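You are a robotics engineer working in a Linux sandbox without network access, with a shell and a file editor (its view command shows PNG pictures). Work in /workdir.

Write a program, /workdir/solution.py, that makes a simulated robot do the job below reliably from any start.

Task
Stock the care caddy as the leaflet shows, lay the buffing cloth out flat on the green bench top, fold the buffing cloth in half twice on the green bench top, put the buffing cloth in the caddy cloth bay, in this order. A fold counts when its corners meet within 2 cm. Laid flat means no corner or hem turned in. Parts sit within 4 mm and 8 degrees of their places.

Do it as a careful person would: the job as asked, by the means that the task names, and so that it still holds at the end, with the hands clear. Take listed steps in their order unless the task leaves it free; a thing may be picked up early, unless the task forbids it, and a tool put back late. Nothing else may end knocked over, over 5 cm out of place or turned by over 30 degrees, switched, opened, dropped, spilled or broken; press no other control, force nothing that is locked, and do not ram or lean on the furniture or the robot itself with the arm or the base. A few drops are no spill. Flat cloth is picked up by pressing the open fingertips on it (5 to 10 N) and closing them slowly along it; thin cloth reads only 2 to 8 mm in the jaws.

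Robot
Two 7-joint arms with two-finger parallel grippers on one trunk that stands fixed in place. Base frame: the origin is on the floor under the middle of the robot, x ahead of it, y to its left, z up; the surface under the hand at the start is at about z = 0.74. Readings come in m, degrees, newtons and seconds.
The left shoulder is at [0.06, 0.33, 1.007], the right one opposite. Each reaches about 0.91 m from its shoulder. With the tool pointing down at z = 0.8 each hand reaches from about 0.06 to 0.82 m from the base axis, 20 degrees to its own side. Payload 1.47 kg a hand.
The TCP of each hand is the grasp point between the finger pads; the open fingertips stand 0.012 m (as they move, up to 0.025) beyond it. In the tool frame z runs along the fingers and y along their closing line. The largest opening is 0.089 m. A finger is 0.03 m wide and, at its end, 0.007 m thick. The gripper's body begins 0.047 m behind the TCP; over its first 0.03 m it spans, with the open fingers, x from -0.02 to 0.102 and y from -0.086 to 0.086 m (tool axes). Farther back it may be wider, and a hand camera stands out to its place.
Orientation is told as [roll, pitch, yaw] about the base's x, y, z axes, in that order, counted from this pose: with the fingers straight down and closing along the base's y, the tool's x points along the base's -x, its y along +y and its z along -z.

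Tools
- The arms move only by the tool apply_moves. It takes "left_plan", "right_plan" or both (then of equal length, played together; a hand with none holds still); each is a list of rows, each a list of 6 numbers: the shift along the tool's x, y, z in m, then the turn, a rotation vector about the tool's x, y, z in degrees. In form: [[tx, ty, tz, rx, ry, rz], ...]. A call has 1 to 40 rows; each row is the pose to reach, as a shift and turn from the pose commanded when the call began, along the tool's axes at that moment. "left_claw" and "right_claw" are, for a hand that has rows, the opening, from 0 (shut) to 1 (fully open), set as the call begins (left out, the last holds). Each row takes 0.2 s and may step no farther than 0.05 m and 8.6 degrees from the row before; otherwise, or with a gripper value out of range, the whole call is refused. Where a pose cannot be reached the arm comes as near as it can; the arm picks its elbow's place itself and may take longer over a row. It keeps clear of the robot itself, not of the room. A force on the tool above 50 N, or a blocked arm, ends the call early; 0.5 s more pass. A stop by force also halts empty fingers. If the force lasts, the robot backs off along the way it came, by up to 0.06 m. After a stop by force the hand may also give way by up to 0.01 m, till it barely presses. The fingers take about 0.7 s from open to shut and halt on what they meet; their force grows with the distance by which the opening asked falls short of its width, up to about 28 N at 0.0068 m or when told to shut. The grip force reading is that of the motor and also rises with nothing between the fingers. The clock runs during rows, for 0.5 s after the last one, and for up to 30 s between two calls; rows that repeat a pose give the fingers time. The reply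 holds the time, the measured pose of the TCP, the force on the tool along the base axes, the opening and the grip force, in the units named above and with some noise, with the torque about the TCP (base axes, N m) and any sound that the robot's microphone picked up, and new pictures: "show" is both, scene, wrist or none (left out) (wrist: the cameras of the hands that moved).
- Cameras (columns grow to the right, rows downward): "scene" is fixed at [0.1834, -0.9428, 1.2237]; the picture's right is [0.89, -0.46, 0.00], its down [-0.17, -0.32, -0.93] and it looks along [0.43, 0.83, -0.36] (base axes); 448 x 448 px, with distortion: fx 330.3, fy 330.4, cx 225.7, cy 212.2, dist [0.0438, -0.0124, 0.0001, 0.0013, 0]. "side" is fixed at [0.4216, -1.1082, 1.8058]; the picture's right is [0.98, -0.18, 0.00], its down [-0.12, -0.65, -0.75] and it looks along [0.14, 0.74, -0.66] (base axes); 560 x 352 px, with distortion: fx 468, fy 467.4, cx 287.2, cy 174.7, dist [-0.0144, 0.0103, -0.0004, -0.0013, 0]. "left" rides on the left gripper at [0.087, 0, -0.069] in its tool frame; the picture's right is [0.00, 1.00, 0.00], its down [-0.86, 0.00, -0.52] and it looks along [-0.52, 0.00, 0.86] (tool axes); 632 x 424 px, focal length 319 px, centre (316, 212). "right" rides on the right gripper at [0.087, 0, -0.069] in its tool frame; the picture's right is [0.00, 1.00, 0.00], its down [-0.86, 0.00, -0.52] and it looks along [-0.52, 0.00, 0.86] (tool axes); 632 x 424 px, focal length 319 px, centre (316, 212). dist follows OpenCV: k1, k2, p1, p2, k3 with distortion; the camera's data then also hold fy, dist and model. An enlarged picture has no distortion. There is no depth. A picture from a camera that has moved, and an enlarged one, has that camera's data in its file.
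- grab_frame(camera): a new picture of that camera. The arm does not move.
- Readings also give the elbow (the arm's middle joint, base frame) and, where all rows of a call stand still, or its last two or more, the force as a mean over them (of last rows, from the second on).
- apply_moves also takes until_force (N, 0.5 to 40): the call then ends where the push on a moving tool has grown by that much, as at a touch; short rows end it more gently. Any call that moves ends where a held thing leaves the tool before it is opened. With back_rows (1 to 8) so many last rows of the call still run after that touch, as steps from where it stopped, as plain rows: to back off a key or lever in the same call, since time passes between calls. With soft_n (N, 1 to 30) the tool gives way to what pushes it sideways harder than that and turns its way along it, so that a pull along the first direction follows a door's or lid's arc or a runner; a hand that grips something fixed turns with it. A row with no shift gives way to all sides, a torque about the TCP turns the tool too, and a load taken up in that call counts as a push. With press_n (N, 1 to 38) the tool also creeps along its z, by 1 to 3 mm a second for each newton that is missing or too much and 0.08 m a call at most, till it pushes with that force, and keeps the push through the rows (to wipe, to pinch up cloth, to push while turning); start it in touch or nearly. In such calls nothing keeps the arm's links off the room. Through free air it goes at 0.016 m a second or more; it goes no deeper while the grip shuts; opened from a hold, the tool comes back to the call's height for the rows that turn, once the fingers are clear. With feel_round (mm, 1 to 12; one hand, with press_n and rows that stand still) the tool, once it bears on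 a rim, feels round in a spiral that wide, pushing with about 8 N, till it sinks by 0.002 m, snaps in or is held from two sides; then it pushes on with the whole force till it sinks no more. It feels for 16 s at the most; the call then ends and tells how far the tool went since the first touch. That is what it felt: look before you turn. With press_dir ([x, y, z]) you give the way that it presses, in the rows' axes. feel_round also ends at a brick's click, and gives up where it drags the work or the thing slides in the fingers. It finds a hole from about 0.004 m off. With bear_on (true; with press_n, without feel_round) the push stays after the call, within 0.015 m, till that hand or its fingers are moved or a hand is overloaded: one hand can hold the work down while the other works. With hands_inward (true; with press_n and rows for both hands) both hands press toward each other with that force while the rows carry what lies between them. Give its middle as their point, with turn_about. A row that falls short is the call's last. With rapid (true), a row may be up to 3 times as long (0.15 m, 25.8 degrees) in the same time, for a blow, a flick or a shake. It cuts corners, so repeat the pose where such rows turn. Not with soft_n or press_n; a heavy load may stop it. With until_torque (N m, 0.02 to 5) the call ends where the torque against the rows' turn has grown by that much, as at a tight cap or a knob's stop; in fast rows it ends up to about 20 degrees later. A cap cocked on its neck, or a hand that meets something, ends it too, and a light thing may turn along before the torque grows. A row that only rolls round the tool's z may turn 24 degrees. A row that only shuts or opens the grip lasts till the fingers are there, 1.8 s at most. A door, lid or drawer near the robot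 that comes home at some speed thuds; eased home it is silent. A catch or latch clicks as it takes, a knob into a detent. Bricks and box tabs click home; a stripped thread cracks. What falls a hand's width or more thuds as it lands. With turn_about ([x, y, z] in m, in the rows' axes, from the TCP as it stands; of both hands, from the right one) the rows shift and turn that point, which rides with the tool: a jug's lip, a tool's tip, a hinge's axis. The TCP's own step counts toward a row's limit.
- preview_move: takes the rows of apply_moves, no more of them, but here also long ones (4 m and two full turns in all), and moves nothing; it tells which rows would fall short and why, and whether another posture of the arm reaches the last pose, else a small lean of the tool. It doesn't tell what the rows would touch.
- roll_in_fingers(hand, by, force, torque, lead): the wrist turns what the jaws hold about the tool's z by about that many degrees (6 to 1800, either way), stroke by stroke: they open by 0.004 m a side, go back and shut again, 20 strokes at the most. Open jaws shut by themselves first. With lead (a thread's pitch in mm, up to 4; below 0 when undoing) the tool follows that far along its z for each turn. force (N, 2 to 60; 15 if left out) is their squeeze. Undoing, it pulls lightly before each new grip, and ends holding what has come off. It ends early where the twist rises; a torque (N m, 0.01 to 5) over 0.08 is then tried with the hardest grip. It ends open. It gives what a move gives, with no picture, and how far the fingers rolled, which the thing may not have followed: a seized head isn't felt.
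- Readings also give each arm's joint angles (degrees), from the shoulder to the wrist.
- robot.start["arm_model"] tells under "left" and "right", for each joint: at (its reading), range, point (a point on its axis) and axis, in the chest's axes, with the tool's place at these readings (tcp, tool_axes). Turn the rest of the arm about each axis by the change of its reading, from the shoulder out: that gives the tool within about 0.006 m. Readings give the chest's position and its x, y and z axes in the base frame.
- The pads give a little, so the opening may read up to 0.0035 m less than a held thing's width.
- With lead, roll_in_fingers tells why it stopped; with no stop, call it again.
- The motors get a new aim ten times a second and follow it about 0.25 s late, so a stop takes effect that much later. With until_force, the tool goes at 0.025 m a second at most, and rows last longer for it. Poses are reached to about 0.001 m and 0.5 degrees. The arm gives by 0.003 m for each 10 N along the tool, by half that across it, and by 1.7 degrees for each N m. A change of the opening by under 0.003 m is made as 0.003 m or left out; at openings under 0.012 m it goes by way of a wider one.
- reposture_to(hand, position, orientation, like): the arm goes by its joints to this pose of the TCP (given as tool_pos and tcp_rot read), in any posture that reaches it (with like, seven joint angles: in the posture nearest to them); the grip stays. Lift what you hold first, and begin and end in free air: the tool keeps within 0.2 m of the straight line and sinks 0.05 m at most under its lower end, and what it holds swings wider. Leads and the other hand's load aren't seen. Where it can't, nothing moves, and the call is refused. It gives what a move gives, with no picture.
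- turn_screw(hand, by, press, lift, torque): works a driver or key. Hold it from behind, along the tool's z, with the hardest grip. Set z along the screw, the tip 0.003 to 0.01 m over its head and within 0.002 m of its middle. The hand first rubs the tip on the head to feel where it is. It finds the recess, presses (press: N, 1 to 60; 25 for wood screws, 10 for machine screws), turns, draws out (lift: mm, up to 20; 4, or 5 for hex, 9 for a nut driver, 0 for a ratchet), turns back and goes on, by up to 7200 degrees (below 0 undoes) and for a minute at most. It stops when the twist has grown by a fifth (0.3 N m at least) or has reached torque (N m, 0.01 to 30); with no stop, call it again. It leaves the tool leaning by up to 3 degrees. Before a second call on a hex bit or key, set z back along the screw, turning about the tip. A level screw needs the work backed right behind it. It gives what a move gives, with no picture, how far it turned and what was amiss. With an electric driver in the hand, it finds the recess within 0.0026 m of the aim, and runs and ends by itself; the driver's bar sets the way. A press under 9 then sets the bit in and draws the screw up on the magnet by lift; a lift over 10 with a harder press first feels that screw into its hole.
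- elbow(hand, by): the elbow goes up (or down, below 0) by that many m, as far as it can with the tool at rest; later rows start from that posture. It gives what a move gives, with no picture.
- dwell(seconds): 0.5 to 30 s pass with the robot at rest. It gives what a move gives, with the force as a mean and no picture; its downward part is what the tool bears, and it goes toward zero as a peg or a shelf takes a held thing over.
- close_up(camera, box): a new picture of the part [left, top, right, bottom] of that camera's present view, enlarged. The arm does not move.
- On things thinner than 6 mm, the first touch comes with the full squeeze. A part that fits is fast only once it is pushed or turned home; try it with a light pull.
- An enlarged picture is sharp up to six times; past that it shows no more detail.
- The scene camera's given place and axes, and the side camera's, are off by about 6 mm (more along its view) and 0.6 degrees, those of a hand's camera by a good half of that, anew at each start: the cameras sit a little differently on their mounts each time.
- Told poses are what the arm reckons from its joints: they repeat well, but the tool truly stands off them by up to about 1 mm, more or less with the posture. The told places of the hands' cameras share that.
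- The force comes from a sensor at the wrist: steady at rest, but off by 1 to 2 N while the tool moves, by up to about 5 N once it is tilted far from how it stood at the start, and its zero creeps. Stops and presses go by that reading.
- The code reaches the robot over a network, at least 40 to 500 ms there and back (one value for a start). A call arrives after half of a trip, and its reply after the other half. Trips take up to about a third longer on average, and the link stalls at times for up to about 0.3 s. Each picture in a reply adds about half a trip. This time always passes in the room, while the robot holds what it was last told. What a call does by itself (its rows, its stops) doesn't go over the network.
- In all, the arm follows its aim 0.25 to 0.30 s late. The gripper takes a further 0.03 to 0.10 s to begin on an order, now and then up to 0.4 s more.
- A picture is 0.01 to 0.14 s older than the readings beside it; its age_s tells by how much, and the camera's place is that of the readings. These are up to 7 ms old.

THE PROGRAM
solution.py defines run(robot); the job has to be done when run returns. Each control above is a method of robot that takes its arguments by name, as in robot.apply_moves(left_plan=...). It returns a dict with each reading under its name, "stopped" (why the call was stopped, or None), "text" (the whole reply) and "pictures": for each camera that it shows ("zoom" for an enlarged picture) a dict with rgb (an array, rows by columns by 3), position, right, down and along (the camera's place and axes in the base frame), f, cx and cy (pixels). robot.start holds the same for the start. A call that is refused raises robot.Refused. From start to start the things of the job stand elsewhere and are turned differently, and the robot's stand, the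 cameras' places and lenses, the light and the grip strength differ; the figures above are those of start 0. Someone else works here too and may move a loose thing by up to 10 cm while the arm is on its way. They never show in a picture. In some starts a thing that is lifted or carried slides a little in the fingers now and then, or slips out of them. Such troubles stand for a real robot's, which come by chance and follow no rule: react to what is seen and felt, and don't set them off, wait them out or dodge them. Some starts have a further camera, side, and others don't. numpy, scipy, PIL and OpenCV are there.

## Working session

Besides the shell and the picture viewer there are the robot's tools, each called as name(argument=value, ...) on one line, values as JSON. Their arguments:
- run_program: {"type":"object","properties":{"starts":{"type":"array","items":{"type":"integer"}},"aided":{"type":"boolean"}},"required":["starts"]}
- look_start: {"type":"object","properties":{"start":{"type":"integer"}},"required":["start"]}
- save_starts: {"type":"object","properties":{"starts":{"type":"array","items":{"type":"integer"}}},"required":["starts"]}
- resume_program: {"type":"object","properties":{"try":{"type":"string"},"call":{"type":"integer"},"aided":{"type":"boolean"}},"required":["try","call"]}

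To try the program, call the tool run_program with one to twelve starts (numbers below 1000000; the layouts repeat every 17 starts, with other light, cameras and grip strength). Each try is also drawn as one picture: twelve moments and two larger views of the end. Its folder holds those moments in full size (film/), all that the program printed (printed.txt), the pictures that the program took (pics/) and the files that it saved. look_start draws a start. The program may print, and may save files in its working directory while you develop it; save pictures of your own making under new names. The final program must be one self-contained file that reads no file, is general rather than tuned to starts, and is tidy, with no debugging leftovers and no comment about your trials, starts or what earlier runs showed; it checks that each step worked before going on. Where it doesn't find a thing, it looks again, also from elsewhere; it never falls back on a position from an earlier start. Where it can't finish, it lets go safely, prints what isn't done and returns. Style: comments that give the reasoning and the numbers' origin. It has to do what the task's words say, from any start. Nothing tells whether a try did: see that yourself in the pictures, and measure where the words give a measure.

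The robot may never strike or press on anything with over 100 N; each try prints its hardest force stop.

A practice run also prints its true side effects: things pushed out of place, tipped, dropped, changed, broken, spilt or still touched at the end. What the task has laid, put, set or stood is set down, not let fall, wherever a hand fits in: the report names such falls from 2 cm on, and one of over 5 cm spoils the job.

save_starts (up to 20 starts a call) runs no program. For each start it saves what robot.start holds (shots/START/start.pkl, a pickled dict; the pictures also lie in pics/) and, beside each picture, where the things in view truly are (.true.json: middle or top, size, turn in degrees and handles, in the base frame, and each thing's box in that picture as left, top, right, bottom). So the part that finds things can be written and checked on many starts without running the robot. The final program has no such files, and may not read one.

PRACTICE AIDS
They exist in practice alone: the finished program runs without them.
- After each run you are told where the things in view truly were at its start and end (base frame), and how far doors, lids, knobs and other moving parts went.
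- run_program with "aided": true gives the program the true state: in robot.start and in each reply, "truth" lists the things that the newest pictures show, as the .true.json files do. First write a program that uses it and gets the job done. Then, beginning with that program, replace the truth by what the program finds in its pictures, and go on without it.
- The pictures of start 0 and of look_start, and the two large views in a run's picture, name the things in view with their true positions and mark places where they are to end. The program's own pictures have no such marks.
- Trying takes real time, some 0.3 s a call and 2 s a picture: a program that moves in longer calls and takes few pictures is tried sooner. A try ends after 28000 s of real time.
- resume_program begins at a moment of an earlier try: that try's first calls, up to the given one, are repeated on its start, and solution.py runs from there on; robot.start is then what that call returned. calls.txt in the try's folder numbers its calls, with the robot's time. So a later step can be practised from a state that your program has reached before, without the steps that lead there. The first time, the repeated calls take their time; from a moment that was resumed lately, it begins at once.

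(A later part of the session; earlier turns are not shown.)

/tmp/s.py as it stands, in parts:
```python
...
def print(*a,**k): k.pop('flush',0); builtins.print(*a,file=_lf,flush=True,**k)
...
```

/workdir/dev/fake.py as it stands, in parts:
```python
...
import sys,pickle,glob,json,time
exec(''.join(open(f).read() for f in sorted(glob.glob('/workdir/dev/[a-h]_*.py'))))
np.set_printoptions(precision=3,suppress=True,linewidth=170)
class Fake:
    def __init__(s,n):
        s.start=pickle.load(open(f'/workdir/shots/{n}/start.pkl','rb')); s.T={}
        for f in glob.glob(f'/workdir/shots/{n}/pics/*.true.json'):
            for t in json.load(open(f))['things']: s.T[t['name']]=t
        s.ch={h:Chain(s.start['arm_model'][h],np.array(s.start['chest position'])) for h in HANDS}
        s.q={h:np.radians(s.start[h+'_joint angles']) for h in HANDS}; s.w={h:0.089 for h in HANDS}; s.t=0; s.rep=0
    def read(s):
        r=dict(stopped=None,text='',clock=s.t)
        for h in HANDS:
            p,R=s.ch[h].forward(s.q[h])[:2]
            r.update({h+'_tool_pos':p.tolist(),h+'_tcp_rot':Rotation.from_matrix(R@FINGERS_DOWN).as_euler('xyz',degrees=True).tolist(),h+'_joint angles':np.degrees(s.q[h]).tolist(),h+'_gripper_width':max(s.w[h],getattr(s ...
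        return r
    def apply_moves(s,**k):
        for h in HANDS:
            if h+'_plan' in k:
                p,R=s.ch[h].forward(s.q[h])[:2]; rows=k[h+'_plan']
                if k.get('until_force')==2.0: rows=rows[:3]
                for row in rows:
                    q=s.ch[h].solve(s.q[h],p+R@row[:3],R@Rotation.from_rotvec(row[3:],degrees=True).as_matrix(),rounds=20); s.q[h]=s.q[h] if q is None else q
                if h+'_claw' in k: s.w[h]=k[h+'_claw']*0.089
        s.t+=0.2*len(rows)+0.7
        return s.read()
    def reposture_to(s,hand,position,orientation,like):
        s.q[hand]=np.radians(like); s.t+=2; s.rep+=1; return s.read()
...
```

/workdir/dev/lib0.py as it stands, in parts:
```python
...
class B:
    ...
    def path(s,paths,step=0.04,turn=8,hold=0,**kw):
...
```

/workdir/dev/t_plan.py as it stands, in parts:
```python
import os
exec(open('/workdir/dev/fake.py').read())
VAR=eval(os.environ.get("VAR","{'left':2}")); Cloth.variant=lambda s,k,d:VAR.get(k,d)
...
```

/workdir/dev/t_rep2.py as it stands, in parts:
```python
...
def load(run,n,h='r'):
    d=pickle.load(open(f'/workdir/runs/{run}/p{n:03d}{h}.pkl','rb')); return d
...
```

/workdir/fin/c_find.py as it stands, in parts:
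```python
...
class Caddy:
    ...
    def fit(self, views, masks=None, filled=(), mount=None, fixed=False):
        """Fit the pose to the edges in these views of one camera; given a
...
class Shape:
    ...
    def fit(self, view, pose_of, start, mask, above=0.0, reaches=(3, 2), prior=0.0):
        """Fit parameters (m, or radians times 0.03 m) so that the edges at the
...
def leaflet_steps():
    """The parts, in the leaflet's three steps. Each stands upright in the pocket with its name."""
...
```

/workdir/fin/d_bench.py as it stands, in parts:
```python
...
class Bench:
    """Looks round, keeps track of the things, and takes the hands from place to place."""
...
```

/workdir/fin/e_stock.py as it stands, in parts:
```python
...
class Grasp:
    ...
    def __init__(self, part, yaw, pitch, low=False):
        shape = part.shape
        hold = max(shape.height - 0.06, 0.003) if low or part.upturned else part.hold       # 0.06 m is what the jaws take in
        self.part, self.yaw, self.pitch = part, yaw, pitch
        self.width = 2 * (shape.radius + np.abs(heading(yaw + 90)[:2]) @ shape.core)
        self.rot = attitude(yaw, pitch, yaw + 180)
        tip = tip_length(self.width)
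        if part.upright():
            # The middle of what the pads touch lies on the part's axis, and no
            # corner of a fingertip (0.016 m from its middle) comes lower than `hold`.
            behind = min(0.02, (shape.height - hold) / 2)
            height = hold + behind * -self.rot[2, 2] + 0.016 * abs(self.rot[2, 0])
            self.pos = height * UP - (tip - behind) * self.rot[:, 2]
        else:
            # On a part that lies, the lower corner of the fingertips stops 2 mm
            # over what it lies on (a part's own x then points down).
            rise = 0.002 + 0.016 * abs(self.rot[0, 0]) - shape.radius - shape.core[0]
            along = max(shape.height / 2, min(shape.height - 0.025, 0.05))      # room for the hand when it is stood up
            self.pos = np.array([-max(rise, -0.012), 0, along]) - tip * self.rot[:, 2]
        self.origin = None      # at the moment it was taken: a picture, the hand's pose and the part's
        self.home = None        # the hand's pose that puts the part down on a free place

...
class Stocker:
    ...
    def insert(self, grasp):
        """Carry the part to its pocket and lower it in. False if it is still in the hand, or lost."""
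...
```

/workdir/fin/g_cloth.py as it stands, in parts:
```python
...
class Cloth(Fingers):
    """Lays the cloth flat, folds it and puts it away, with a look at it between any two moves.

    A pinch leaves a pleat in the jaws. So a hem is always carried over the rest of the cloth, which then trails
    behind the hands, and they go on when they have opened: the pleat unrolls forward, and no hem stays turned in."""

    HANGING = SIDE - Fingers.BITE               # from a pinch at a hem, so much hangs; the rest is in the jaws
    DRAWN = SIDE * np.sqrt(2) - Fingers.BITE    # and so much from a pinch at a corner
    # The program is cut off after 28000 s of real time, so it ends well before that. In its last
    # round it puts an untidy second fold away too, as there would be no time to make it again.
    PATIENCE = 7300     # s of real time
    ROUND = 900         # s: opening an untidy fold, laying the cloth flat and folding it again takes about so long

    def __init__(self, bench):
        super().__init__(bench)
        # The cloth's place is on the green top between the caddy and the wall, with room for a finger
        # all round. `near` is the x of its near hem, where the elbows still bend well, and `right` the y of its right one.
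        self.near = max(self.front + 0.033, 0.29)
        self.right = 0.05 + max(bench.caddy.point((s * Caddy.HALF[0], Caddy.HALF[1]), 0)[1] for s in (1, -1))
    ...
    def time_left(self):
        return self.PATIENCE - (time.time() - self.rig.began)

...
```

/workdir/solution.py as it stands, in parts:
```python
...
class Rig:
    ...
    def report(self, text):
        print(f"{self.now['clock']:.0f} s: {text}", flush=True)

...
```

```bash
cd /workdir; cat fin/c_find.py
```

```text
# ---------------------------------------------------------------------------
# The bench and what stands on it. All sizes were measured in close pictures.
# ---------------------------------------------------------------------------
REACHED = ((0.10, -0.75), (1.00, 0.90))     # the part of the bench that is searched: x, y from and to


def green_edges(views):
    """Front edge (x) and left edge (y) of the green top; a wall stands on the
    left one. None for an edge that no picture shows."""
    cell = 0.005
    grid = level_grid(*REACHED, cell, BENCH)
    green, seen = np.zeros(grid.shape[:2], bool), np.zeros(grid.shape[:2], bool)
    for view in views:
        pixels = view.project(grid)
        green |= view.sample(view.paint("green"), pixels) > 0.5
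        seen |= view.sample(view.free, pixels) > 0.5
    green = ndimage.binary_opening(green, iterations=3)

    def last_green(green, seen):
        # Only lines count that are still in sight 0.03 m past their last green. Where ten others go farther, a thing is in the way.
        lines = [(np.flatnonzero(row)[-1], sight) for row, sight in zip(green, seen) if row.sum() > 20]
        far = sorted([0] * 10 + [end for end, _ in lines])[-10]
        ends = [end for end, sight in lines if far - 4 <= end < len(sight) - 6 and sight[end:end + 7].all()]
        return np.median(ends) if len(ends) > 10 else None

    left, front = last_green(green, seen), last_green(green[::-1].T, seen[::-1].T)
    return (None if front is None else grid[-1, 0, 0] - front * cell,
            None if left is None else grid[0, 0, 1] + left * cell)


def level_poses(points, yaws):
    return np.array([(x, y, np.radians(yaw)) for x, y in points[:, :2] for yaw in yaws]).reshape(-1, 3)


def best_pose(score, poses, steps, tries=4):
    """Score all poses, and climb on from the best few."""
    if not len(poses):
        return None, 0.0
    values = np.concatenate([score(poses[i:i + 4000]) for i in range(0, len(poses), 4000)])
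    return max((climb(score, poses[i], steps) for i in np.argsort(-values)[:tries]), key=lambda r: r[1])


class Leaflet:
    """The leaflet, an A3 board that leans back. It is only an obstacle here;
    its pose is that of the middle of its foot, x pointing behind it."""

    WIDTH, LENGTH, LEAN = 0.42, 0.297, np.radians(27.0)
    SLOPE = np.array([np.sin(LEAN), 0.0, np.cos(LEAN)])

    @classmethod
    def spots(cls, across, up):
        return np.array([at((0, a), BENCH) + u * cls.SLOPE for a in across for u in up])

    @classmethod
    def find(cls, views):
        """Its blank margins are white, and what shows round its foot is not."""
        edge, along = cls.WIDTH / 2, np.linspace(-0.2, 0.2, 17)
        white = [cls.spots(along, [0.008]), cls.spots(along[::2], [0.05, 0.1]),
                 cls.spots([edge - 0.006, 0.006 - edge], np.linspace(0.01, 0.15, 6))]
        around = [cls.spots(along, [0.0]) - (0.008, 0, 0),
                  np.array([(x, s * (edge + 0.014), BENCH) for x in (0.0, 0.01, 0.02) for s in (1, -1)])]

        def score(poses):
            total = 0
            for view in views:
                paper = view.paint("paper")
                inside = [share(view, paper, placed(poses, p), 0.5) for p in white]
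                outside = [share(view, view.free - paper, placed(poses, p), 0.5) for p in around]
                total += inside[0] * outside[0] * (1 + inside[1] + inside[2] + outside[1]) / 4
            return total

        grid = level_grid((0.4, -0.5), (1.0, 0.7), 0.008, BENCH)[:, ::3].reshape(-1, 3)
        near = np.zeros(len(grid), bool)
        for view in views:
            rim = cv2.morphologyEx(view.paint("paper"), cv2.MORPH_GRADIENT, np.ones((5, 5)))
            near |= view.sample(rim, view.project(grid)) > 0
        pose, value = best_pose(score, level_poses(grid[near], range(-45, 46, 3)), (0.004, 0.016, 0.03))
        return pose if value > 0.5 else None

    @classmethod
    def blocks(cls, pose):
        """The board and the prop behind it, which stands 0.193 m deep."""
        axes, foot = turn(UP, pose[2]), at(pose, BENCH)
        board = Block(foot + axes @ cls.SLOPE * cls.LENGTH / 2, axes @ turn((0, 1, 0), cls.LEAN),
                      (0.003, cls.WIDTH / 2 + 0.005, cls.LENGTH / 2))
        prop = Block(foot + axes @ (0.145, 0, 0.09), axes, (0.05, cls.WIDTH / 2, 0.09))
        return [board, prop]


class Caddy:
    """The caddy. Its own x runs from its lettered front to its back, its y
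    from the pockets to the cloth bay; the pose is x, y and yaw of its middle."""

    HALF, TOP = (0.100, 0.166), BENCH + 0.034
    BAY, BAY_HALF, BAY_FLOOR = (0.0, 0.066), 0.094, BENCH + 0.006
    ROUND = {"polish": (0.066, -0.128, 0.020), "oil": (0.066, -0.060, 0.016),      # x, y, radius
             "paste": (0.000, -0.128, 0.025), "strings": (0.004, -0.060, 0.012),
             "brush": (-0.060, -0.058, 0.010)}
    SLOT = (-0.066, -0.126, 0.011, 0.026)                                          # x, y, half sides

    def __init__(self, pose):
        self.pose = np.array(pose, float)

    def point(self, xy, z):
        return at(self.pose[:2], z) + self.axes() @ at(xy, 0)

    def axes(self):
        return turn(UP, self.pose[2])

    def corners(self):
        return np.array([self.point((x * self.HALF[0], y * self.HALF[1]), z)
                         for x in (1, -1) for y in (1, -1) for z in (BENCH, self.TOP)])

    def height(self, points):
        """The level of what lies under these points: the bench, the caddy's top or its bay."""
        local = ((points - self.point((0, 0), 0)) @ self.axes())[..., :2]
        return np.where((np.abs(local - self.BAY) < self.BAY_HALF).all(-1), self.BAY_FLOOR,
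                        np.where((np.abs(local) < self.HALF).all(-1), self.TOP, BENCH))

    def distance(self, points):
        """From the caddy, whose bay is hollow."""
        solid = Block(self.point((0, 0), BENCH), self.axes(), (*self.HALF, self.TOP - BENCH))
        local = ((points - self.point(self.BAY, 0)) @ self.axes())
        hollow = np.minimum(self.BAY_HALF - np.abs(local[..., :2]).max(-1), local[..., 2] - self.BAY_FLOOR)
        return np.maximum(solid.distance(points), hollow)

    @classmethod
    def rectangle(cls, x, y, a, b, spacing):
        sides = []
        for s in (1, -1):
            sides.append(line_outline((x + s * a, y - b, cls.TOP), (x + s * a, y + b, cls.TOP),
                                      (s, 0, 0), int(2 * b / spacing)))
            sides.append(line_outline((x - a, y + s * b, cls.TOP), (x + a, y + s * b, cls.TOP),
                                      (0, s, 0), int(2 * a / spacing)))
        return joined(sides)

    @classmethod
    def rims(cls, filled=()):
        """Outlines of the empty pockets and of the bay's side toward them."""
        rims = [circle_outline((x, y, cls.TOP), r, 36)
                for name, (x, y, r) in cls.ROUND.items() if name not in filled]
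        if "eraser" not in filled:
            rims.append(cls.rectangle(*cls.SLOT, 0.0035))
        y = cls.BAY[1] - cls.BAY_HALF
        return joined(rims + [line_outline((-0.09, y, cls.TOP), (0.09, y, cls.TOP), (0, -1, 0), 24)])

    @classmethod
    def find(cls, views, near=None):
        """A wooden oblong with something else round it, and dark pockets at one end."""
        outline, outward = cls.rectangle(0, 0, *cls.HALF, 0.03)
        inner, outer = outline[:, 0] - 0.006 * outward, outline[:, 0] + 0.008 * outward
        rims, away = cls.rims()
        rims, away = rims[::5, 0], away[::5]

        def score(poses):
            total = 0
            for view in views:
                wood = view.paint("wood")
                # Beside a face that looks toward the camera, the foot is the outline.
                eye = placed(np.c_[np.zeros((len(poses), 2)), -poses[:, 2]], [(1, 0, 0), (0, 1, 0)])
                eye = np.einsum("nk,nkj->nj", view.pos[:2] - poses[:, :2], eye)
                facing = eye @ outward.T > (outline[:, 0] * outward).sum(1)
                beside = placed(poses, outer)
                beside[..., 2][facing] = BENCH
                bright = np.minimum(view.value, 2)
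                total += (share(view, wood, placed(poses, inner), 0.6)
                          * share(view, view.free - wood, beside, 0.6)
                          + share(view, bright, placed(poses, rims + 0.004 * away), 0.6)
                          - share(view, bright, placed(poses, rims - 0.005 * away), 0.6))
            return total

        grid = level_grid(*REACHED, 0.012, cls.TOP).reshape(-1, 3)
        if near is not None:
            grid = grid[np.linalg.norm(grid[:, :2] - near, axis=1) < 0.13]
        patch = grid[:, None] + circle_outline((0, 0, 0), 0.065, 12)[0][:, 0]
        wooden = np.max([share(v, v.paint("wood"), patch, 0.6) for v in views], 0) > 0.7
        pose, value = best_pose(score, level_poses(grid[wooden], range(0, 360, 6)), (0.006, 0.006, 0.05), 8)
        return cls(pose) if value > 0.6 else None

    def fit(self, views, masks=None, filled=(), mount=None, fixed=False):
        """Fit the pose to the edges in these views of one camera; given a
        `mount`, that is fitted too (with `fixed`, alone) and returned.
        self.misfit is then the share of the edges that do not lie on the model."""
        rims, sides = self.rims(filled), self.rectangle(0, 0, *self.HALF, 0.007)
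        local, outward = joined([rims, sides])
        count = len(rims[0])
        known = np.r_[self.pose, np.zeros(6) if mount is None else mount]
        loose = np.r_[[not fixed] * 3, [mount is not None] * 6]
        # The given errors of a hand camera, 3.5 mm and 0.35 degrees, hold the mount in bounds.
        weight = np.r_[np.zeros(3), np.full(3, 1 / 0.0035), np.full(3, 1 / np.radians(0.35))]

        def arrange(values):
            known[loose] = values
            self.pose = known[:3].copy()
            if mount is not None:
                for view in views:
                    view.seat(known[3:])
            return self.point((0, 0), 0) + local @ self.axes().T

        for reach in (8, 4, 2):
            points, out = arrange(known[loose]), outward @ self.axes().T
            edges, expected = [], 0
            for view, mask in zip(views, masks or [v.free for v in views]):
                # Pockets are darker than the top; the bench is greener than the wood.
                red, green = view.smooth[..., 0].copy(), view.smooth[..., 1]
                found, normals, strength = map(np.concatenate, zip(
                    find_edges(view, red, points[:count], out[:count], reach),
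                    find_edges(view, green - red, points[count:], out[count:], reach)))
                usable = view.sample(mask, view.project(points[:, 0])) > 0.99
                usable[count:] &= ((view.pos - points[count:, 0]) * out[count:]).sum(1) < -0.005
                edges.append((found, normals, usable & (strength > 0.035)))
                expected += usable.sum()

            def misses(values):
                points = arrange(values)[:, 0]
                return np.concatenate([((v.project(points) - found) * normals).sum(1)[usable]
                                       for v, (found, normals, usable) in zip(views, edges)])

            def costs(values):
                # Edges that are far off are others' (Cauchy's measure); the mount's bounds always hold.
                miss, scale = misses(values), reach / 6
                return np.r_[np.sign(miss) * scale * np.sqrt(np.log1p((miss / scale) ** 2)), (known * weight)[loose]]

            miss = misses(optimize.least_squares(costs, known[loose], x_scale=0.001, max_nfev=30).x)
        self.misfit = 1 - (np.abs(miss) < 0.7).sum() / max(expected, 60)
        return known[3:]


class Shape:
    """A part's surface. `profile` runs from the middle of the foot to that of
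    the top: height (mm), radius (mm), and the paint up to the next entry ("metal"
    mirrors what is near; None has print on it). With `core` the section is an oblong."""

    def __init__(self, profile, core=(0.0, 0.0)):
        heights, radii, paints = zip(*profile)
        self.core, self.radius, self.height = np.array(core), max(radii) / 1000, max(heights) / 1000
        if any(core):
            ring = np.array([(x, y) for x, y in zip([1] * 12 + list(np.linspace(1, -1, 7)[:-1]),
                                                    list(np.linspace(-1, 1, 13)[:-1]) + [1] * 6)])
            ring = np.vstack([ring, -ring])
            rings = [ring * (self.core * (r > 0) + r / 1000) for r in radii]
        else:
            ring = circle_outline((0, 0, 0), 1, 48)[1][:, :2]
            rings = [ring * r / 1000 for r in radii]
        self.mesh = np.array([np.c_[ring, np.full(len(ring), z / 1000)] for ring, z in zip(rings, heights)])
        low, high = self.mesh[:-1], self.mesh[1:]
        low_next, high_next = np.roll(low, -1, 1), np.roll(high, -1, 1)
        normals = np.cross(high_next - low, high - low_next)
        areas = np.linalg.norm(normals, axis=2)
        self.normals = normals / areas[..., None]
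        self.middles = (low + high + low_next + high_next) / 4
        self.paints = paints[:-1]
        # Spots spread over each paint, and a halo 5 mm off the outline from every side.
        random = np.random.default_rng(0)

        def scatter(count, bands, border):
            chance = (areas * np.array(bands)[:, None]).ravel()
            faces = np.unravel_index(random.choice(chance.size, count, p=chance / chance.sum()), areas.shape)
            up, along = random.uniform(border, 1 - border, (count, 1)), random.uniform(size=(count, 1))
            below, above = (a[faces] + along * (b - a)[faces] for a, b in ((low, low_next), (high, high_next)))
            return below + up * (above - below), self.normals[faces]

        self.spots = {paint: scatter(100, [p == paint for p in self.paints], 0.15)
                      for paint in dict.fromkeys(self.paints) if paint in PAINTS}
        self.surface = scatter(6000, [True] * len(self.paints), 0.0)
        self.main = next(iter(self.spots))
        ways = random.normal(size=(160, 3)) * (1, 1, 0.6)
        ways /= np.linalg.norm(ways, axis=1, keepdims=True)
        corners = self.mesh.reshape(-1, 3)
        self.halo = corners[np.argmax(ways @ corners.T, 1)] + 0.005 * ways, ways

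    def block(self, foot, axes):
        return Block(foot + axes[:, 2] * self.height / 2, axes, (*self.core, self.height / 2), self.radius)

    def bodies(self, foot, axes):
        """The convex pieces between the profile's entries, in the base frame."""
        mesh = foot + self.mesh[:, ::2] @ axes.T
        return [mesh[i:i + 2].reshape(-1, 3) for i in range(len(mesh) - 1)]

    def likeness(self, view, feet, axes, mask, above=0.0):
        """How well the picture shows the part at each of these feet: 1 when all
        paints are in their places and the main one stops at the outline.
        Only what lies higher than `above` on the part is looked at."""
        def look(points, normals):
            keep = points[:, 2] >= above
            points = (feet[:, None] + points[keep] @ axes.T).astype(np.float32)
            toward = view.pos - points
            facing = (toward * (normals[keep] @ axes.T)).sum(-1) / np.linalg.norm(toward, axis=-1)
            pixels = view.project(points)
            return pixels, facing, view.sample(mask, pixels)

        matches = []
        for paint, spots in self.spots.items():
            pixels, facing, seen = look(*spots)
            weight = np.maximum(facing, 0)
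            hits = (view.sample(view.paint(paint), pixels) * weight * seen).sum(1)
            matches.append(hits / np.maximum((weight * np.maximum(seen, 0.4)).sum(1), 1.5))
        pixels, facing, seen = look(*self.halo)
        grazing = np.abs(facing) < 0.25
        spill = seen * view.sample(view.paint(self.main), pixels) + 0.4 * (1 - seen)
        spill = (spill * grazing).sum(1) / np.maximum(grazing.sum(1), 1)
        return np.prod(matches, 0) ** (1 / len(matches)) * (1 - spill)

    def outline(self, view, foot, axes, mask):
        """The edges that this view shows of the part: its outline and the
        borders between its paints. In the part's frame, as find_edges wants them."""
        eye = (view.pos - foot) @ axes
        front = ((eye - self.middles) * self.normals).sum(2) > 0
        distance = np.linalg.norm(self.middles.mean(1) - eye, axis=1)
        bodies = self.bodies(foot, axes)
        edges = []
        for i, paint in enumerate(self.paints):
            low, high = self.mesh[i], self.mesh[i + 1]
            pairs = []
            for j in np.flatnonzero(front[i] != np.roll(front[i], 1)):
                length = np.linalg.norm(high[j] - low[j])
                pairs += [(low[j] + s / length * (high[j] - low[j]), high[j] - low[j])
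                          for s in np.arange(0.001, length - 0.0005, 0.002)]
            if i:
                border = front[i] & front[i - 1] & (len({paint, self.paints[i - 1]} - {None}) == 2)
                after = np.roll(low, -1, 0)
                pairs += [((low[j] + after[j]) / 2, after[j] - low[j])
                          for j in np.flatnonzero((front[i] != front[i - 1]) | border)]
            if pairs:
                points = np.array([(p, p + 0.001 * unit(d)) for p, d in pairs])
                nearer = [b for k, b in enumerate(bodies) if distance[k] < distance[i] and abs(k - i + 0.5) > 1]
                # Eroding what is hidden keeps edges that merely touch a nearer piece.
                free = cv2.dilate(view.without(nearer, 0, np.ones_like(mask)), np.ones((3, 3))) * mask
                edges.append(points[view.sample(free, view.project(foot + points[:, 0] @ axes.T)) > 0.9])
        return np.concatenate(edges + [np.zeros((0, 2, 3))])

    def contrast(self, view, foot, axes, shifts, mask, above=0.0):
        """For each shift of the part, how much of its outline lies on edges in the picture."""
        local = self.outline(view, foot, axes, mask)
        points = foot + local[local[:, 0, 2] >= above][::2] @ axes.T
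        normals = 1.3 * edge_pixels(view, points)[1]
        pixels = view.project((points[:, 0] + shifts[:, None]).astype(np.float32))
        steps = view.sample(view.log, pixels + normals) - view.sample(view.log, pixels - normals)
        steps = np.minimum(np.linalg.norm(steps, axis=-1), 0.35) * view.sample(mask, pixels)
        return steps.sum(1) / max(len(points), 20)

    def fit(self, view, pose_of, start, mask, above=0.0, reaches=(3, 2), prior=0.0):
        """Fit parameters (m, or radians times 0.03 m) so that the edges at the
        pose pose_of(parameters) lie on the picture's. Also gives the share that do."""
        values, start = np.array(start, float), np.array(start, float)
        for reach in reaches:
            foot, axes = pose_of(values)
            local = self.outline(view, foot, axes, mask)
            local = local[local[:, 0, 2] >= above]
            if len(local) < 12:
                return values, 0.0
            found, normals, strength = find_edges(view, view.log, foot + local @ axes.T,
                                                  np.zeros(3), reach, signed=False)
            usable = strength > 0.06

            def misses(values):
                foot, axes = pose_of(values)
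                miss = ((view.project(foot + local[:, 0] @ axes.T) - found) * normals).sum(1)
                return np.r_[miss[usable], prior * (values - start)]

            result = optimize.least_squares(misses, values, loss="cauchy", f_scale=reach / 4,
                                            x_scale=0.001, max_nfev=30)
            values = result.x
        return values, (np.abs(result.fun[:-len(values)]) < 1.2).sum() / len(local)


class Part:
    """A thing for the caddy. `depth` is its pocket's, `hold` the height on it
    that the fingertips reach down to. `pose` is its foot and axes, once seen.
    A part that is squat enough to land upside down has a `reverse` profile for that."""

    SURE = 0.42     # of `find`'s measure: the parts mostly reach 0.6 to 0.9, other things under 0.35

    def __init__(self, key, name, depth, hold, profile, core=(0.0, 0.0), reverse=None):
        self.key, self.name, self.depth, self.hold = key, name, depth, hold
        self.shape, self.reverse = Shape(profile, core), reverse and Shape(reverse)
        self.upturned = False   # whether the two shapes have changed places
        self.round = not any(core)
        self.pose, self.seated = None, False
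        self.askew = False      # whether it leans on something, so that `pose` is only rough
        self.doubted = False    # whether it has been put back because it seemed to have slid in the jaws

    def turn_over(self):
        self.shape, self.reverse, self.upturned = self.reverse, self.shape, not self.upturned

    def seat(self, caddy):
        xy = Caddy.ROUND[self.key][:2] if self.round else Caddy.SLOT[:2]
        return caddy.point(xy, Caddy.TOP - self.depth), caddy.axes()

    def block(self):
        return self.shape.block(*self.pose)

    def levels(self):
        """The heights of its lowest and its highest point."""
        heights = np.vstack(self.shape.bodies(*self.pose))[:, 2]
        return heights.min(), heights.max()

    def over_pocket(self, caddy):
        return np.linalg.norm((self.block().centre - self.seat(caddy)[0])[:2]) < 0.02

    def upright(self):
        return self.pose[1][2, 2] > 0.9

    def stances(self, fallen):
        """The ways that the part can stand (or lie): its foot, from the point under its middle, and its axes."""
        if not fallen:
            return [(np.zeros(3), turn(UP, yaw))
                    for yaw in np.radians([0.0] if self.round else np.arange(0, 180, 12))]
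        lying = [turn(UP, yaw) @ turn((0, 1, 0), np.pi / 2)
                 for yaw in np.radians(np.arange(0, 360 if self.round else 180, 12))]
        shape = self.shape
        return [((shape.radius + shape.core[0]) * UP - axes[:, 2] * shape.height / 2, axes) for axes in lying]

    def find(self, view, mask, points, fallen=False, least=SURE):
        """The part's pose at one of these points, if colours and edges both
        bear it out, and how well they do."""
        shape = self.shape
        blot = cv2.dilate(view.paint(shape.main) * mask, np.ones((7, 7)))
        middle = shape.spots[shape.main][0].mean(0)
        guesses = []
        for offset, axes in self.stances(fallen):
            feet = points[view.sample(blot, view.project(points + offset + axes @ middle)) > 0.5] + offset
            if len(feet):
                feet = feet[::1 + len(feet) // 3000]
                values = shape.likeness(view, feet, axes, mask)
                guesses += [(values[i], feet[i], axes) for i in np.argsort(-values)[:150] if values[i] > 0.25]
        best, best_value, tried = None, least, []
        for _, foot, axes in sorted(guesses, key=lambda g: -g[0]):
            if len(tried) < 3 and all(np.linalg.norm(foot - t) > 0.02 for t in tried):
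                tried.append(foot)
                pose, agreed = self.refine(view, mask, (foot, axes), 0.012)
                value = agreed * np.sqrt(shape.likeness(view, pose[0][None], pose[1], mask)[0])
                if value > best_value:
                    best, best_value = pose, value
        return best, best_value

    def refine(self, view, mask, pose, span, above=0.0):
        """The pose, shifted by up to `span` and turned on its level till the
        edges fit; and the share of them that do."""
        foot, axes = pose
        middle = foot + axes[:, 2] * self.shape.height / 2
        turns = not self.round or axes[2, 2] < 0.9

        def pose_of(values):
            spin = turn(UP, values[2:].sum() / 0.03)
            return middle + at(values, 0) + spin @ (foot - middle), spin @ axes

        cell = 1.5 * np.linalg.norm(view.pos - middle) / view.f
        shifts = level_grid((-span, -span), (span, span), cell, 0).reshape(-1, 3)
        arcs = 0.03 * np.radians([0, -4, 4, -8, 8, -12, 12] if turns else [0])
        values = [self.shape.contrast(view, *pose_of(np.array([0, 0, arc])), shifts, mask, above) for arc in arcs]
        k, i = np.unravel_index(np.argmax(values), np.shape(values))
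        values, agreed = self.shape.fit(view, pose_of, [*shifts[i, :2], arcs[k]][:2 + turns], mask, above)
        return pose_of(values), agreed


def leaflet_steps():
    """The parts, in the leaflet's three steps. Each stands upright in the pocket with its name."""
    polish = Part("polish", "guitar polish bottle", 0.026, 0.050, [
        (0, 0, "white"), (0, 18.4, "white"), (1, 19, "white"), (20, 19, None), (80, 19, "white"),
        (84, 19, "white"), (91, 16, "white"), (96.3, 10.5, "black"), (111, 10.5, "black"),
        (112, 9.5, "black"), (112, 0, None)])
    oil = Part("oil", "lemon oil bottle", 0.026, 0.042, [
        (0, 0, "yellow"), (0, 14.6, "yellow"), (1, 15, "yellow"), (70, 15, "yellow"),
        (82, 10.5, "black"), (97, 10.5, "black"), (98, 9.5, "black"), (98, 0, None)])
    tin = Part("paste", "fret paste tin", 0.012, 0.014, [
        (0, 0, "metal"), (0, 23.5, "metal"), (15, 23.5, "blue"), (15.1, 24, "blue"), (26, 24, "blue"),
        (26, 17, None), (26, 0, None)],
        reverse=[(0, 0, None), (0, 24, None), (11, 24, "metal"), (11.1, 23.5, "metal"), (26, 23.5, "white"), (26, 0, None)])
    stick = Part("strings", "string cleaner stick", 0.026, 0.038, [
        (0, 0, "red"), (0, 10.3, "red"), (1, 10.8, "red"), (58, 10.8, "black"), (79.3, 11, "black"),
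        (81, 9, "black"), (81, 0, None)])
    eraser = Part("eraser", "fret eraser", 0.014, 0.016, [
        (0, 0, "grey"), (0, 0.3, "grey"), (0.8, 1, "grey"), (27.2, 1, "grey"), (28, 0.3, "grey"),
        (28, 0, None)], core=(0.009, 0.024))
    brush = Part("brush", "dusting brush", 0.026, 0.033, [
        (0, 0, "emerald"), (0, 8.6, "emerald"), (1, 9, "emerald"), (58, 8.8, "metal"), (70, 8.4, "black"),
        (89, 10.8, "black"), (96, 8.4, "black"), (100, 4, "black"), (100, 0, None)])
    return [[polish, oil], [tin, stick], [eraser, brush]]
```

```bash
cd /workdir; cat > lint.py <<'E'
import ast,sys,builtins,re,collections
src=open(sys.argv[1]).read(); t=ast.parse(src)
names=collections.Counter(n.id for n in ast.walk(t) if isinstance(n,ast.Name) and isinstance(n.ctx,ast.Load))
attrs=collections.Counter(n.attr for n in ast.walk(t) if isinstance(n,ast.Attribute) and isinstance(n.ctx,ast.Load))
kws=collections.Counter(k.arg for n in ast.walk(t) if isinstance(n,ast.Call) for k in n.keywords)
for n in ast.walk(t):
    if isinstance(n,(ast.FunctionDef,ast.ClassDef)) and not names[n.name] and not attrs[n.name] and not n.name.startswith('__'): print('unused def',n.name,n.lineno)
    if isinstance(n,ast.Attribute) and isinstance(n.ctx,ast.Store) and not attrs[n.attr]: print('unused attr',n.attr,n.lineno)
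    if isinstance(n,(ast.ClassDef,ast.Module)):
        for a in n.body:
            if isinstance(a,ast.Assign):
                for x in ast.walk(a.targets[0]):
                    if isinstance(x,ast.Name) and not names[x.id] and not attrs[x.id]: print('unused const',x.id,a.lineno)
    if isinstance(n,ast.FunctionDef):
        L={x.id for x in ast.walk(n) if isinstance(x,ast.Name) and isinstance(x.ctx,ast.Load)}
        S={x.id for x in ast.walk(n) if isinstance(x,ast.Name) and isinstance(x.ctx,ast.Store)}|{a.arg for a in n.args.args}
        u=S-L-{'_','self','cls'}
        if u: print('unused local',n.name,n.lineno,u)
defined=set(dir(builtins))|{x.id for x in ast.walk(t) if isinstance(x,ast.Name) and isinstance(x.ctx,ast.Store)}|{x.name for x in ast.walk(t) if isinstance(x,(ast.FunctionDef,ast.ClassDef))}|{x.arg for x in ast.walk(t) if isinstance(x,ast.arg)}|{(a.asname or a.name) for x in ast.walk(t) if isinstance(x,(ast.Import,ast.ImportFrom)) for a in x.names}|{x.name for x in ast.walk(t) if isinstance(x,ast.ExceptHandler)}
print('undefined',set(names)-defined)
own={x.attr for x in ast.walk(t) if isinstance(x,ast.Attribute) and isinstance(x.ctx,ast.Store)}|defined
print('undefined self attrs',{x.attr for x in ast.walk(t) if isinstance(x,ast.Attribute) and isinstance(x.value,ast.Name) and x.value.id in('self','bench','rig','part','grasp','outline','cls') }-own)
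E
python3 lint.py solution.py; grep -n "fixed\|\.steps\|spare_light" solution.py; awk 'length>150' solution.py | wc -l
sed -e "s#/workdir/dev/\[a-h\]#/workdir/fin/[a-h]#" -e "s/^class Fake:/class Fake:\n    Refused=KeyError/" dev/fake.py > fin/fake.py; sed -e "s#dev/fake.py#fin/fake.py#" dev/t_plan.py > fin/t_plan.py; (W=df timeout 100 python3 fin/t_plan.py 0 | cut -c1-150 )
```

```text
unused attr pitch 1475
undefined set()
undefined self attrs set()
488:    def __init__(self, picture, mount=np.zeros(6), light=None, spare_light=None):
498:            light = np.median(smooth[green], 0) if green.mean() > 0.05 else spare_light
574:        view = View(reply["pictures"]["zoom"], rig.mount[hand], spare_light=rig.light.get(hand))
851:    def fit(self, views, masks=None, filled=(), mount=None, fixed=False):
853:        `mount`, that is fitted too (with `fixed`, alone) and returned.
859:        loose = np.r_[[not fixed] * 3, [mount is not None] * 6]
1164:        self.steps = leaflet_steps()
1165:        self.parts = sum(self.steps, [])
0

start 0 0.278 0.014 [ 0.762 -0.12   0.247]
  draw view r [-0.04 -0.05] -> None cpu0.6 sim27 rep1
  tail view r [ 0.06 -0.06] -> None cpu1.3 sim30 rep1
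  apex view l [ 0.02 -0.01] -> None cpu1.3 sim30 rep1 holding []
  draw view r [-0.04 -0.05] -> None cpu0.8 sim38 rep5
  tail view r [ 0.06 -0.06] -> None cpu1.6 sim38 rep5
  apex view l [ 0.02 -0.01] -> None cpu1.4 sim30 rep1 holding []
  draw view r [-0.04 -0.05] -> None cpu1.1 sim38 rep6
  tail view r [-0.04 -0.05] -> None cpu2.5 sim30 rep1 holding []
  draw view r [-0.04 -0.05] -> None cpu0.6 sim28 rep1
  tail view r [-0.04 -0.05] -> None cpu1.5 sim32 rep2
  apex view l [ 0.02 -0.01] -> None cpu1.5 sim32 rep2 holding []
  draw view r [-0.04 -0.05] -> None cpu0.9 sim38 rep5
  tail view r [ 0.06 -0.06] -> None cpu1.6 sim32 rep2
  apex view l [ 0.02 -0.01] -> None cpu1.6 sim30 rep1 holding []
  fold1 view r [-0.04 -0.05] -> True cpu1.2 sim39 rep3
  turn view r [-0.04 -0.05] -> True cpu0.5 sim25 rep1
  fold2 view r [-0.04 -0.05] -> True cpu1.2 sim54 rep3
  felt view r [0.02 0.01] -> True cpu0.4 sim24 rep0
  bay view r [0.02 0.01] -> True cpu0.6 sim32 rep0
  felt view r [0.03 0.  ] -> True cpu0.3 sim19 rep1
```

```bash
cd /workdir/fin; python3 - <<'E'
def sub(f,a,b):
    s=open(f).read(); assert s.count(a)==1,(f,a,s.count(a)); open(f,'w').write(s.replace(a,b))
sub('e_stock.py','self.part, self.yaw, self.pitch = part, yaw, pitch','self.part, self.yaw = part, yaw')
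sub('c_find.py','mount=None, fixed=False):','mount=None):')
sub('c_find.py','that is fitted too (with `fixed`, alone) and returned.','that is fitted too and returned.')
sub('c_find.py','[[not fixed] * 3, [mount','[[True] * 3, [mount')
sub('d_bench.py','''        self.steps = leaflet_steps()
        self.parts = sum(self.steps, [])
''','''        self.parts = sum(leaflet_steps(), [])
''')
sub('g_cloth.py','PATIENCE = 7300 ','PATIENCE = 7400 ')
E
cat [a-h]_*.py > ../solution.py; cd ..; python3 lint.py solution.py; grep -n "pitch" solution.py | head -20; python3 - <<'E'
import pickle,sys
sys.path.insert(0,'/workdir'); import solution as S
class R:
    Refused=KeyError; start=pickle.load(open('/workdir/shots/0/start.pkl','rb'))
b=S.Bench(R()); b.rig.report('ok'); print(b.front,b.rig.wall_y,b.caddy and b.caddy.pose); c=S.Cloth(b); print(c.time_left())
print(b.caddy.fit(b.views[1:],mount=S.np.zeros(6)))
E
cp solution.py solution_tested.py
```

```text
undefined set()
undefined self attrs set()
25:FINGERS_DOWN = np.diag([-1.0, 1.0, -1.0])   # tool axes at roll = pitch = yaw = 0
1466:    tipped by `pitch` about its closing line, which leaves the pads flat on it.
1471:    def __init__(self, part, yaw, pitch, low=False):
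1476:        self.rot = attitude(yaw, pitch, yaw + 180)
1594:    def grasps(self, part, pitches, play=Grasp.PLAY, low=False):
1595:        """One after another, the grasps that fit where the part is; those pitches are for one that has to be turned."""
1598:            sizes = pitches if part.upturned and not low else (0, 12, 24, 36)
1599:            choices = [[(yaw, pitch) for yaw in yaws for pitch in {size, -size}] for size in sizes]
1601:            choices = [[(0, -size), (180, size)] for size in pitches]
0 s: ok
0.2900000000000008 0.478 [ 0.532      -0.1995     -0.00778024]
7399.507264614105
[ 2.89821400e-07 -2.19504197e-04  3.62237495e-04 -2.22099763e-03
 -2.26301186e-03 -1.36684150e-03]
```

```bash
cd /workdir; ls -d */ | tail -30 | tr '\n' ' '; D=$(ls -d tries/* 2>/dev/null | tail -1); echo $D; ls tries 2>/dev/null | tail -25 | tr '\n' ' '; for d in $(ls -d tries/*141* 2>/dev/null | head -14); do echo $d $(find $d -type f -printf '%TH:%TM:%.2TS\n' | sort | sed -n '1p;$p') $(grep -o 'rt=[0-9]*' $d/printed.txt | tail -1); done
```

```text
__pycache__/ dev/ dev_bak1/ dev_bak10/ dev_bak11/ dev_bak12/ dev_bak13/ dev_bak14/ dev_bak15/ dev_bak16/ dev_bak17/ dev_bak18/ dev_bak19/ dev_bak2/ dev_bak20/ dev_bak21/ dev_bak22/ dev_bak3/ dev_bak4/ dev_bak5/ dev_bak6/ dev_bak7/ dev_bak8/ dev_bak9/ fin/ pics/ runs/ shots/ start0/ v/ 
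```

```bash
cd /workdir; ls runs | tail -24 | tr '\n' ' '; for d in $(ls -d runs/*141* | head -14); do echo $d $(find $d -type f -printf '%TH:%TM:%.2TS\n' | sort | sed -n '1p;$p') $(grep -o 't=[0-9.]* rt=[0-9]*' $d/printed.txt | tail -1) $(tail -1 $d/calls.txt | cut -c1-50); done; for r in 135 136 137 138 139; do for d in $(ls -d runs/*${r}* | head -14); do echo $d $(find $d -type f -printf '%TH:%TM:%.2TS\n' | sort | sed -n '1p;$p') $(grep -o 't=[0-9.]* rt=[0-9]*' $d/printed.txt | tail -1) $(tail -1 $d/calls.txt | cut -c1-30); done; done; df -h /workdir | tail -1
```

```text
139_start152 140_start75 141_start147 141_start148 141_start152 141_start153 141_start154 141_start155 141_start156 141_start157 141_start158 141_start159 141_start160 141_start161 142_start147 142_start159 142_start162 142_start163 142_start164 142_start165 142_start166 142_start167 142_start168 142_start169 runs/139_start141 00:00:00 15:46:45 668 1270.1 s apply_moves
runs/141_start147 00:00:00 16:16:02 181 364.6 s apply_moves
runs/141_start148 00:00:00 16:15:14 133 255.6 s grab_frame
runs/141_start152 00:00:00 16:14:18 111 171.8 s grab_frame
runs/141_start153 00:00:00 16:14:57 139 208.4 s grab_frame
runs/141_start154 00:00:00 16:14:15 117 176.2 s grab_frame
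runs/141_start155 00:00:00 16:13:37 130 189.5 s grab_frame
runs/141_start156 00:00:00 16:13:44 116 212.8 s grab_frame
runs/141_start157 00:00:00 16:14:49 123 213.5 s grab_frame
runs/141_start158 00:00:00 16:13:26 120 162.9 s grab_frame
runs/141_start159 00:00:00 16:16:24 181 340.6 s apply_moves
runs/141_start160 00:00:00 16:15:00 117 214.7 s grab_frame
runs/141_start161 00:00:00 16:14:48 162 261.7 s grab_frame
runs/123_start135 00:00:00 14:17:15 728 1429.8 s apply_moves
runs/135_start75 00:00:00 15:00:52 338 561.9 s close_up
runs/136_start75 00:00:00 15:06:53 347 580.1 s close_up
runs/137_start75 00:00:00 15:10:46 301 526.3 s close_up
runs/123_start138 00:00:00 14:19:23 717 1488.4 s apply_moves
runs/138_start75 00:00:00 15:14:07 297 517.8 s close_up
runs/139_start139 00:00:00 15:47:08 472 1057.1 s apply_moves
runs/139_start140 00:00:00 15:47:03 666 1381.8 s apply_moves
runs/139_start141 00:00:00 15:46:45 668 1270.1 s apply_moves
runs/139_start142 00:00:00 15:47:08 780 1398.8 s reposture_to
runs/139_start143 00:00:00 15:47:37 759 1381.9 s reposture_to
runs/139_start144 00:00:00 15:46:47 718 1304.7 s reposture_to
runs/139_start146 00:00:00 15:48:22 571 1144.3 s apply_moves
runs/139_start147 00:00:00 15:46:50 610 1326.1 s reposture_to
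runs/139_start148 00:00:00 15:46:24 516 1132.6 s apply_moves
runs/139_start149 00:00:00 15:47:25 665 1463.5 s reposture_to
runs/139_start151 00:00:00 15:47:05 641 1371.8 s reposture_to
runs/139_start152 00:00:00 15:47:03 776 1597.3 s reposture_to
/dev/vda        252G   22G   60G  27% /
```

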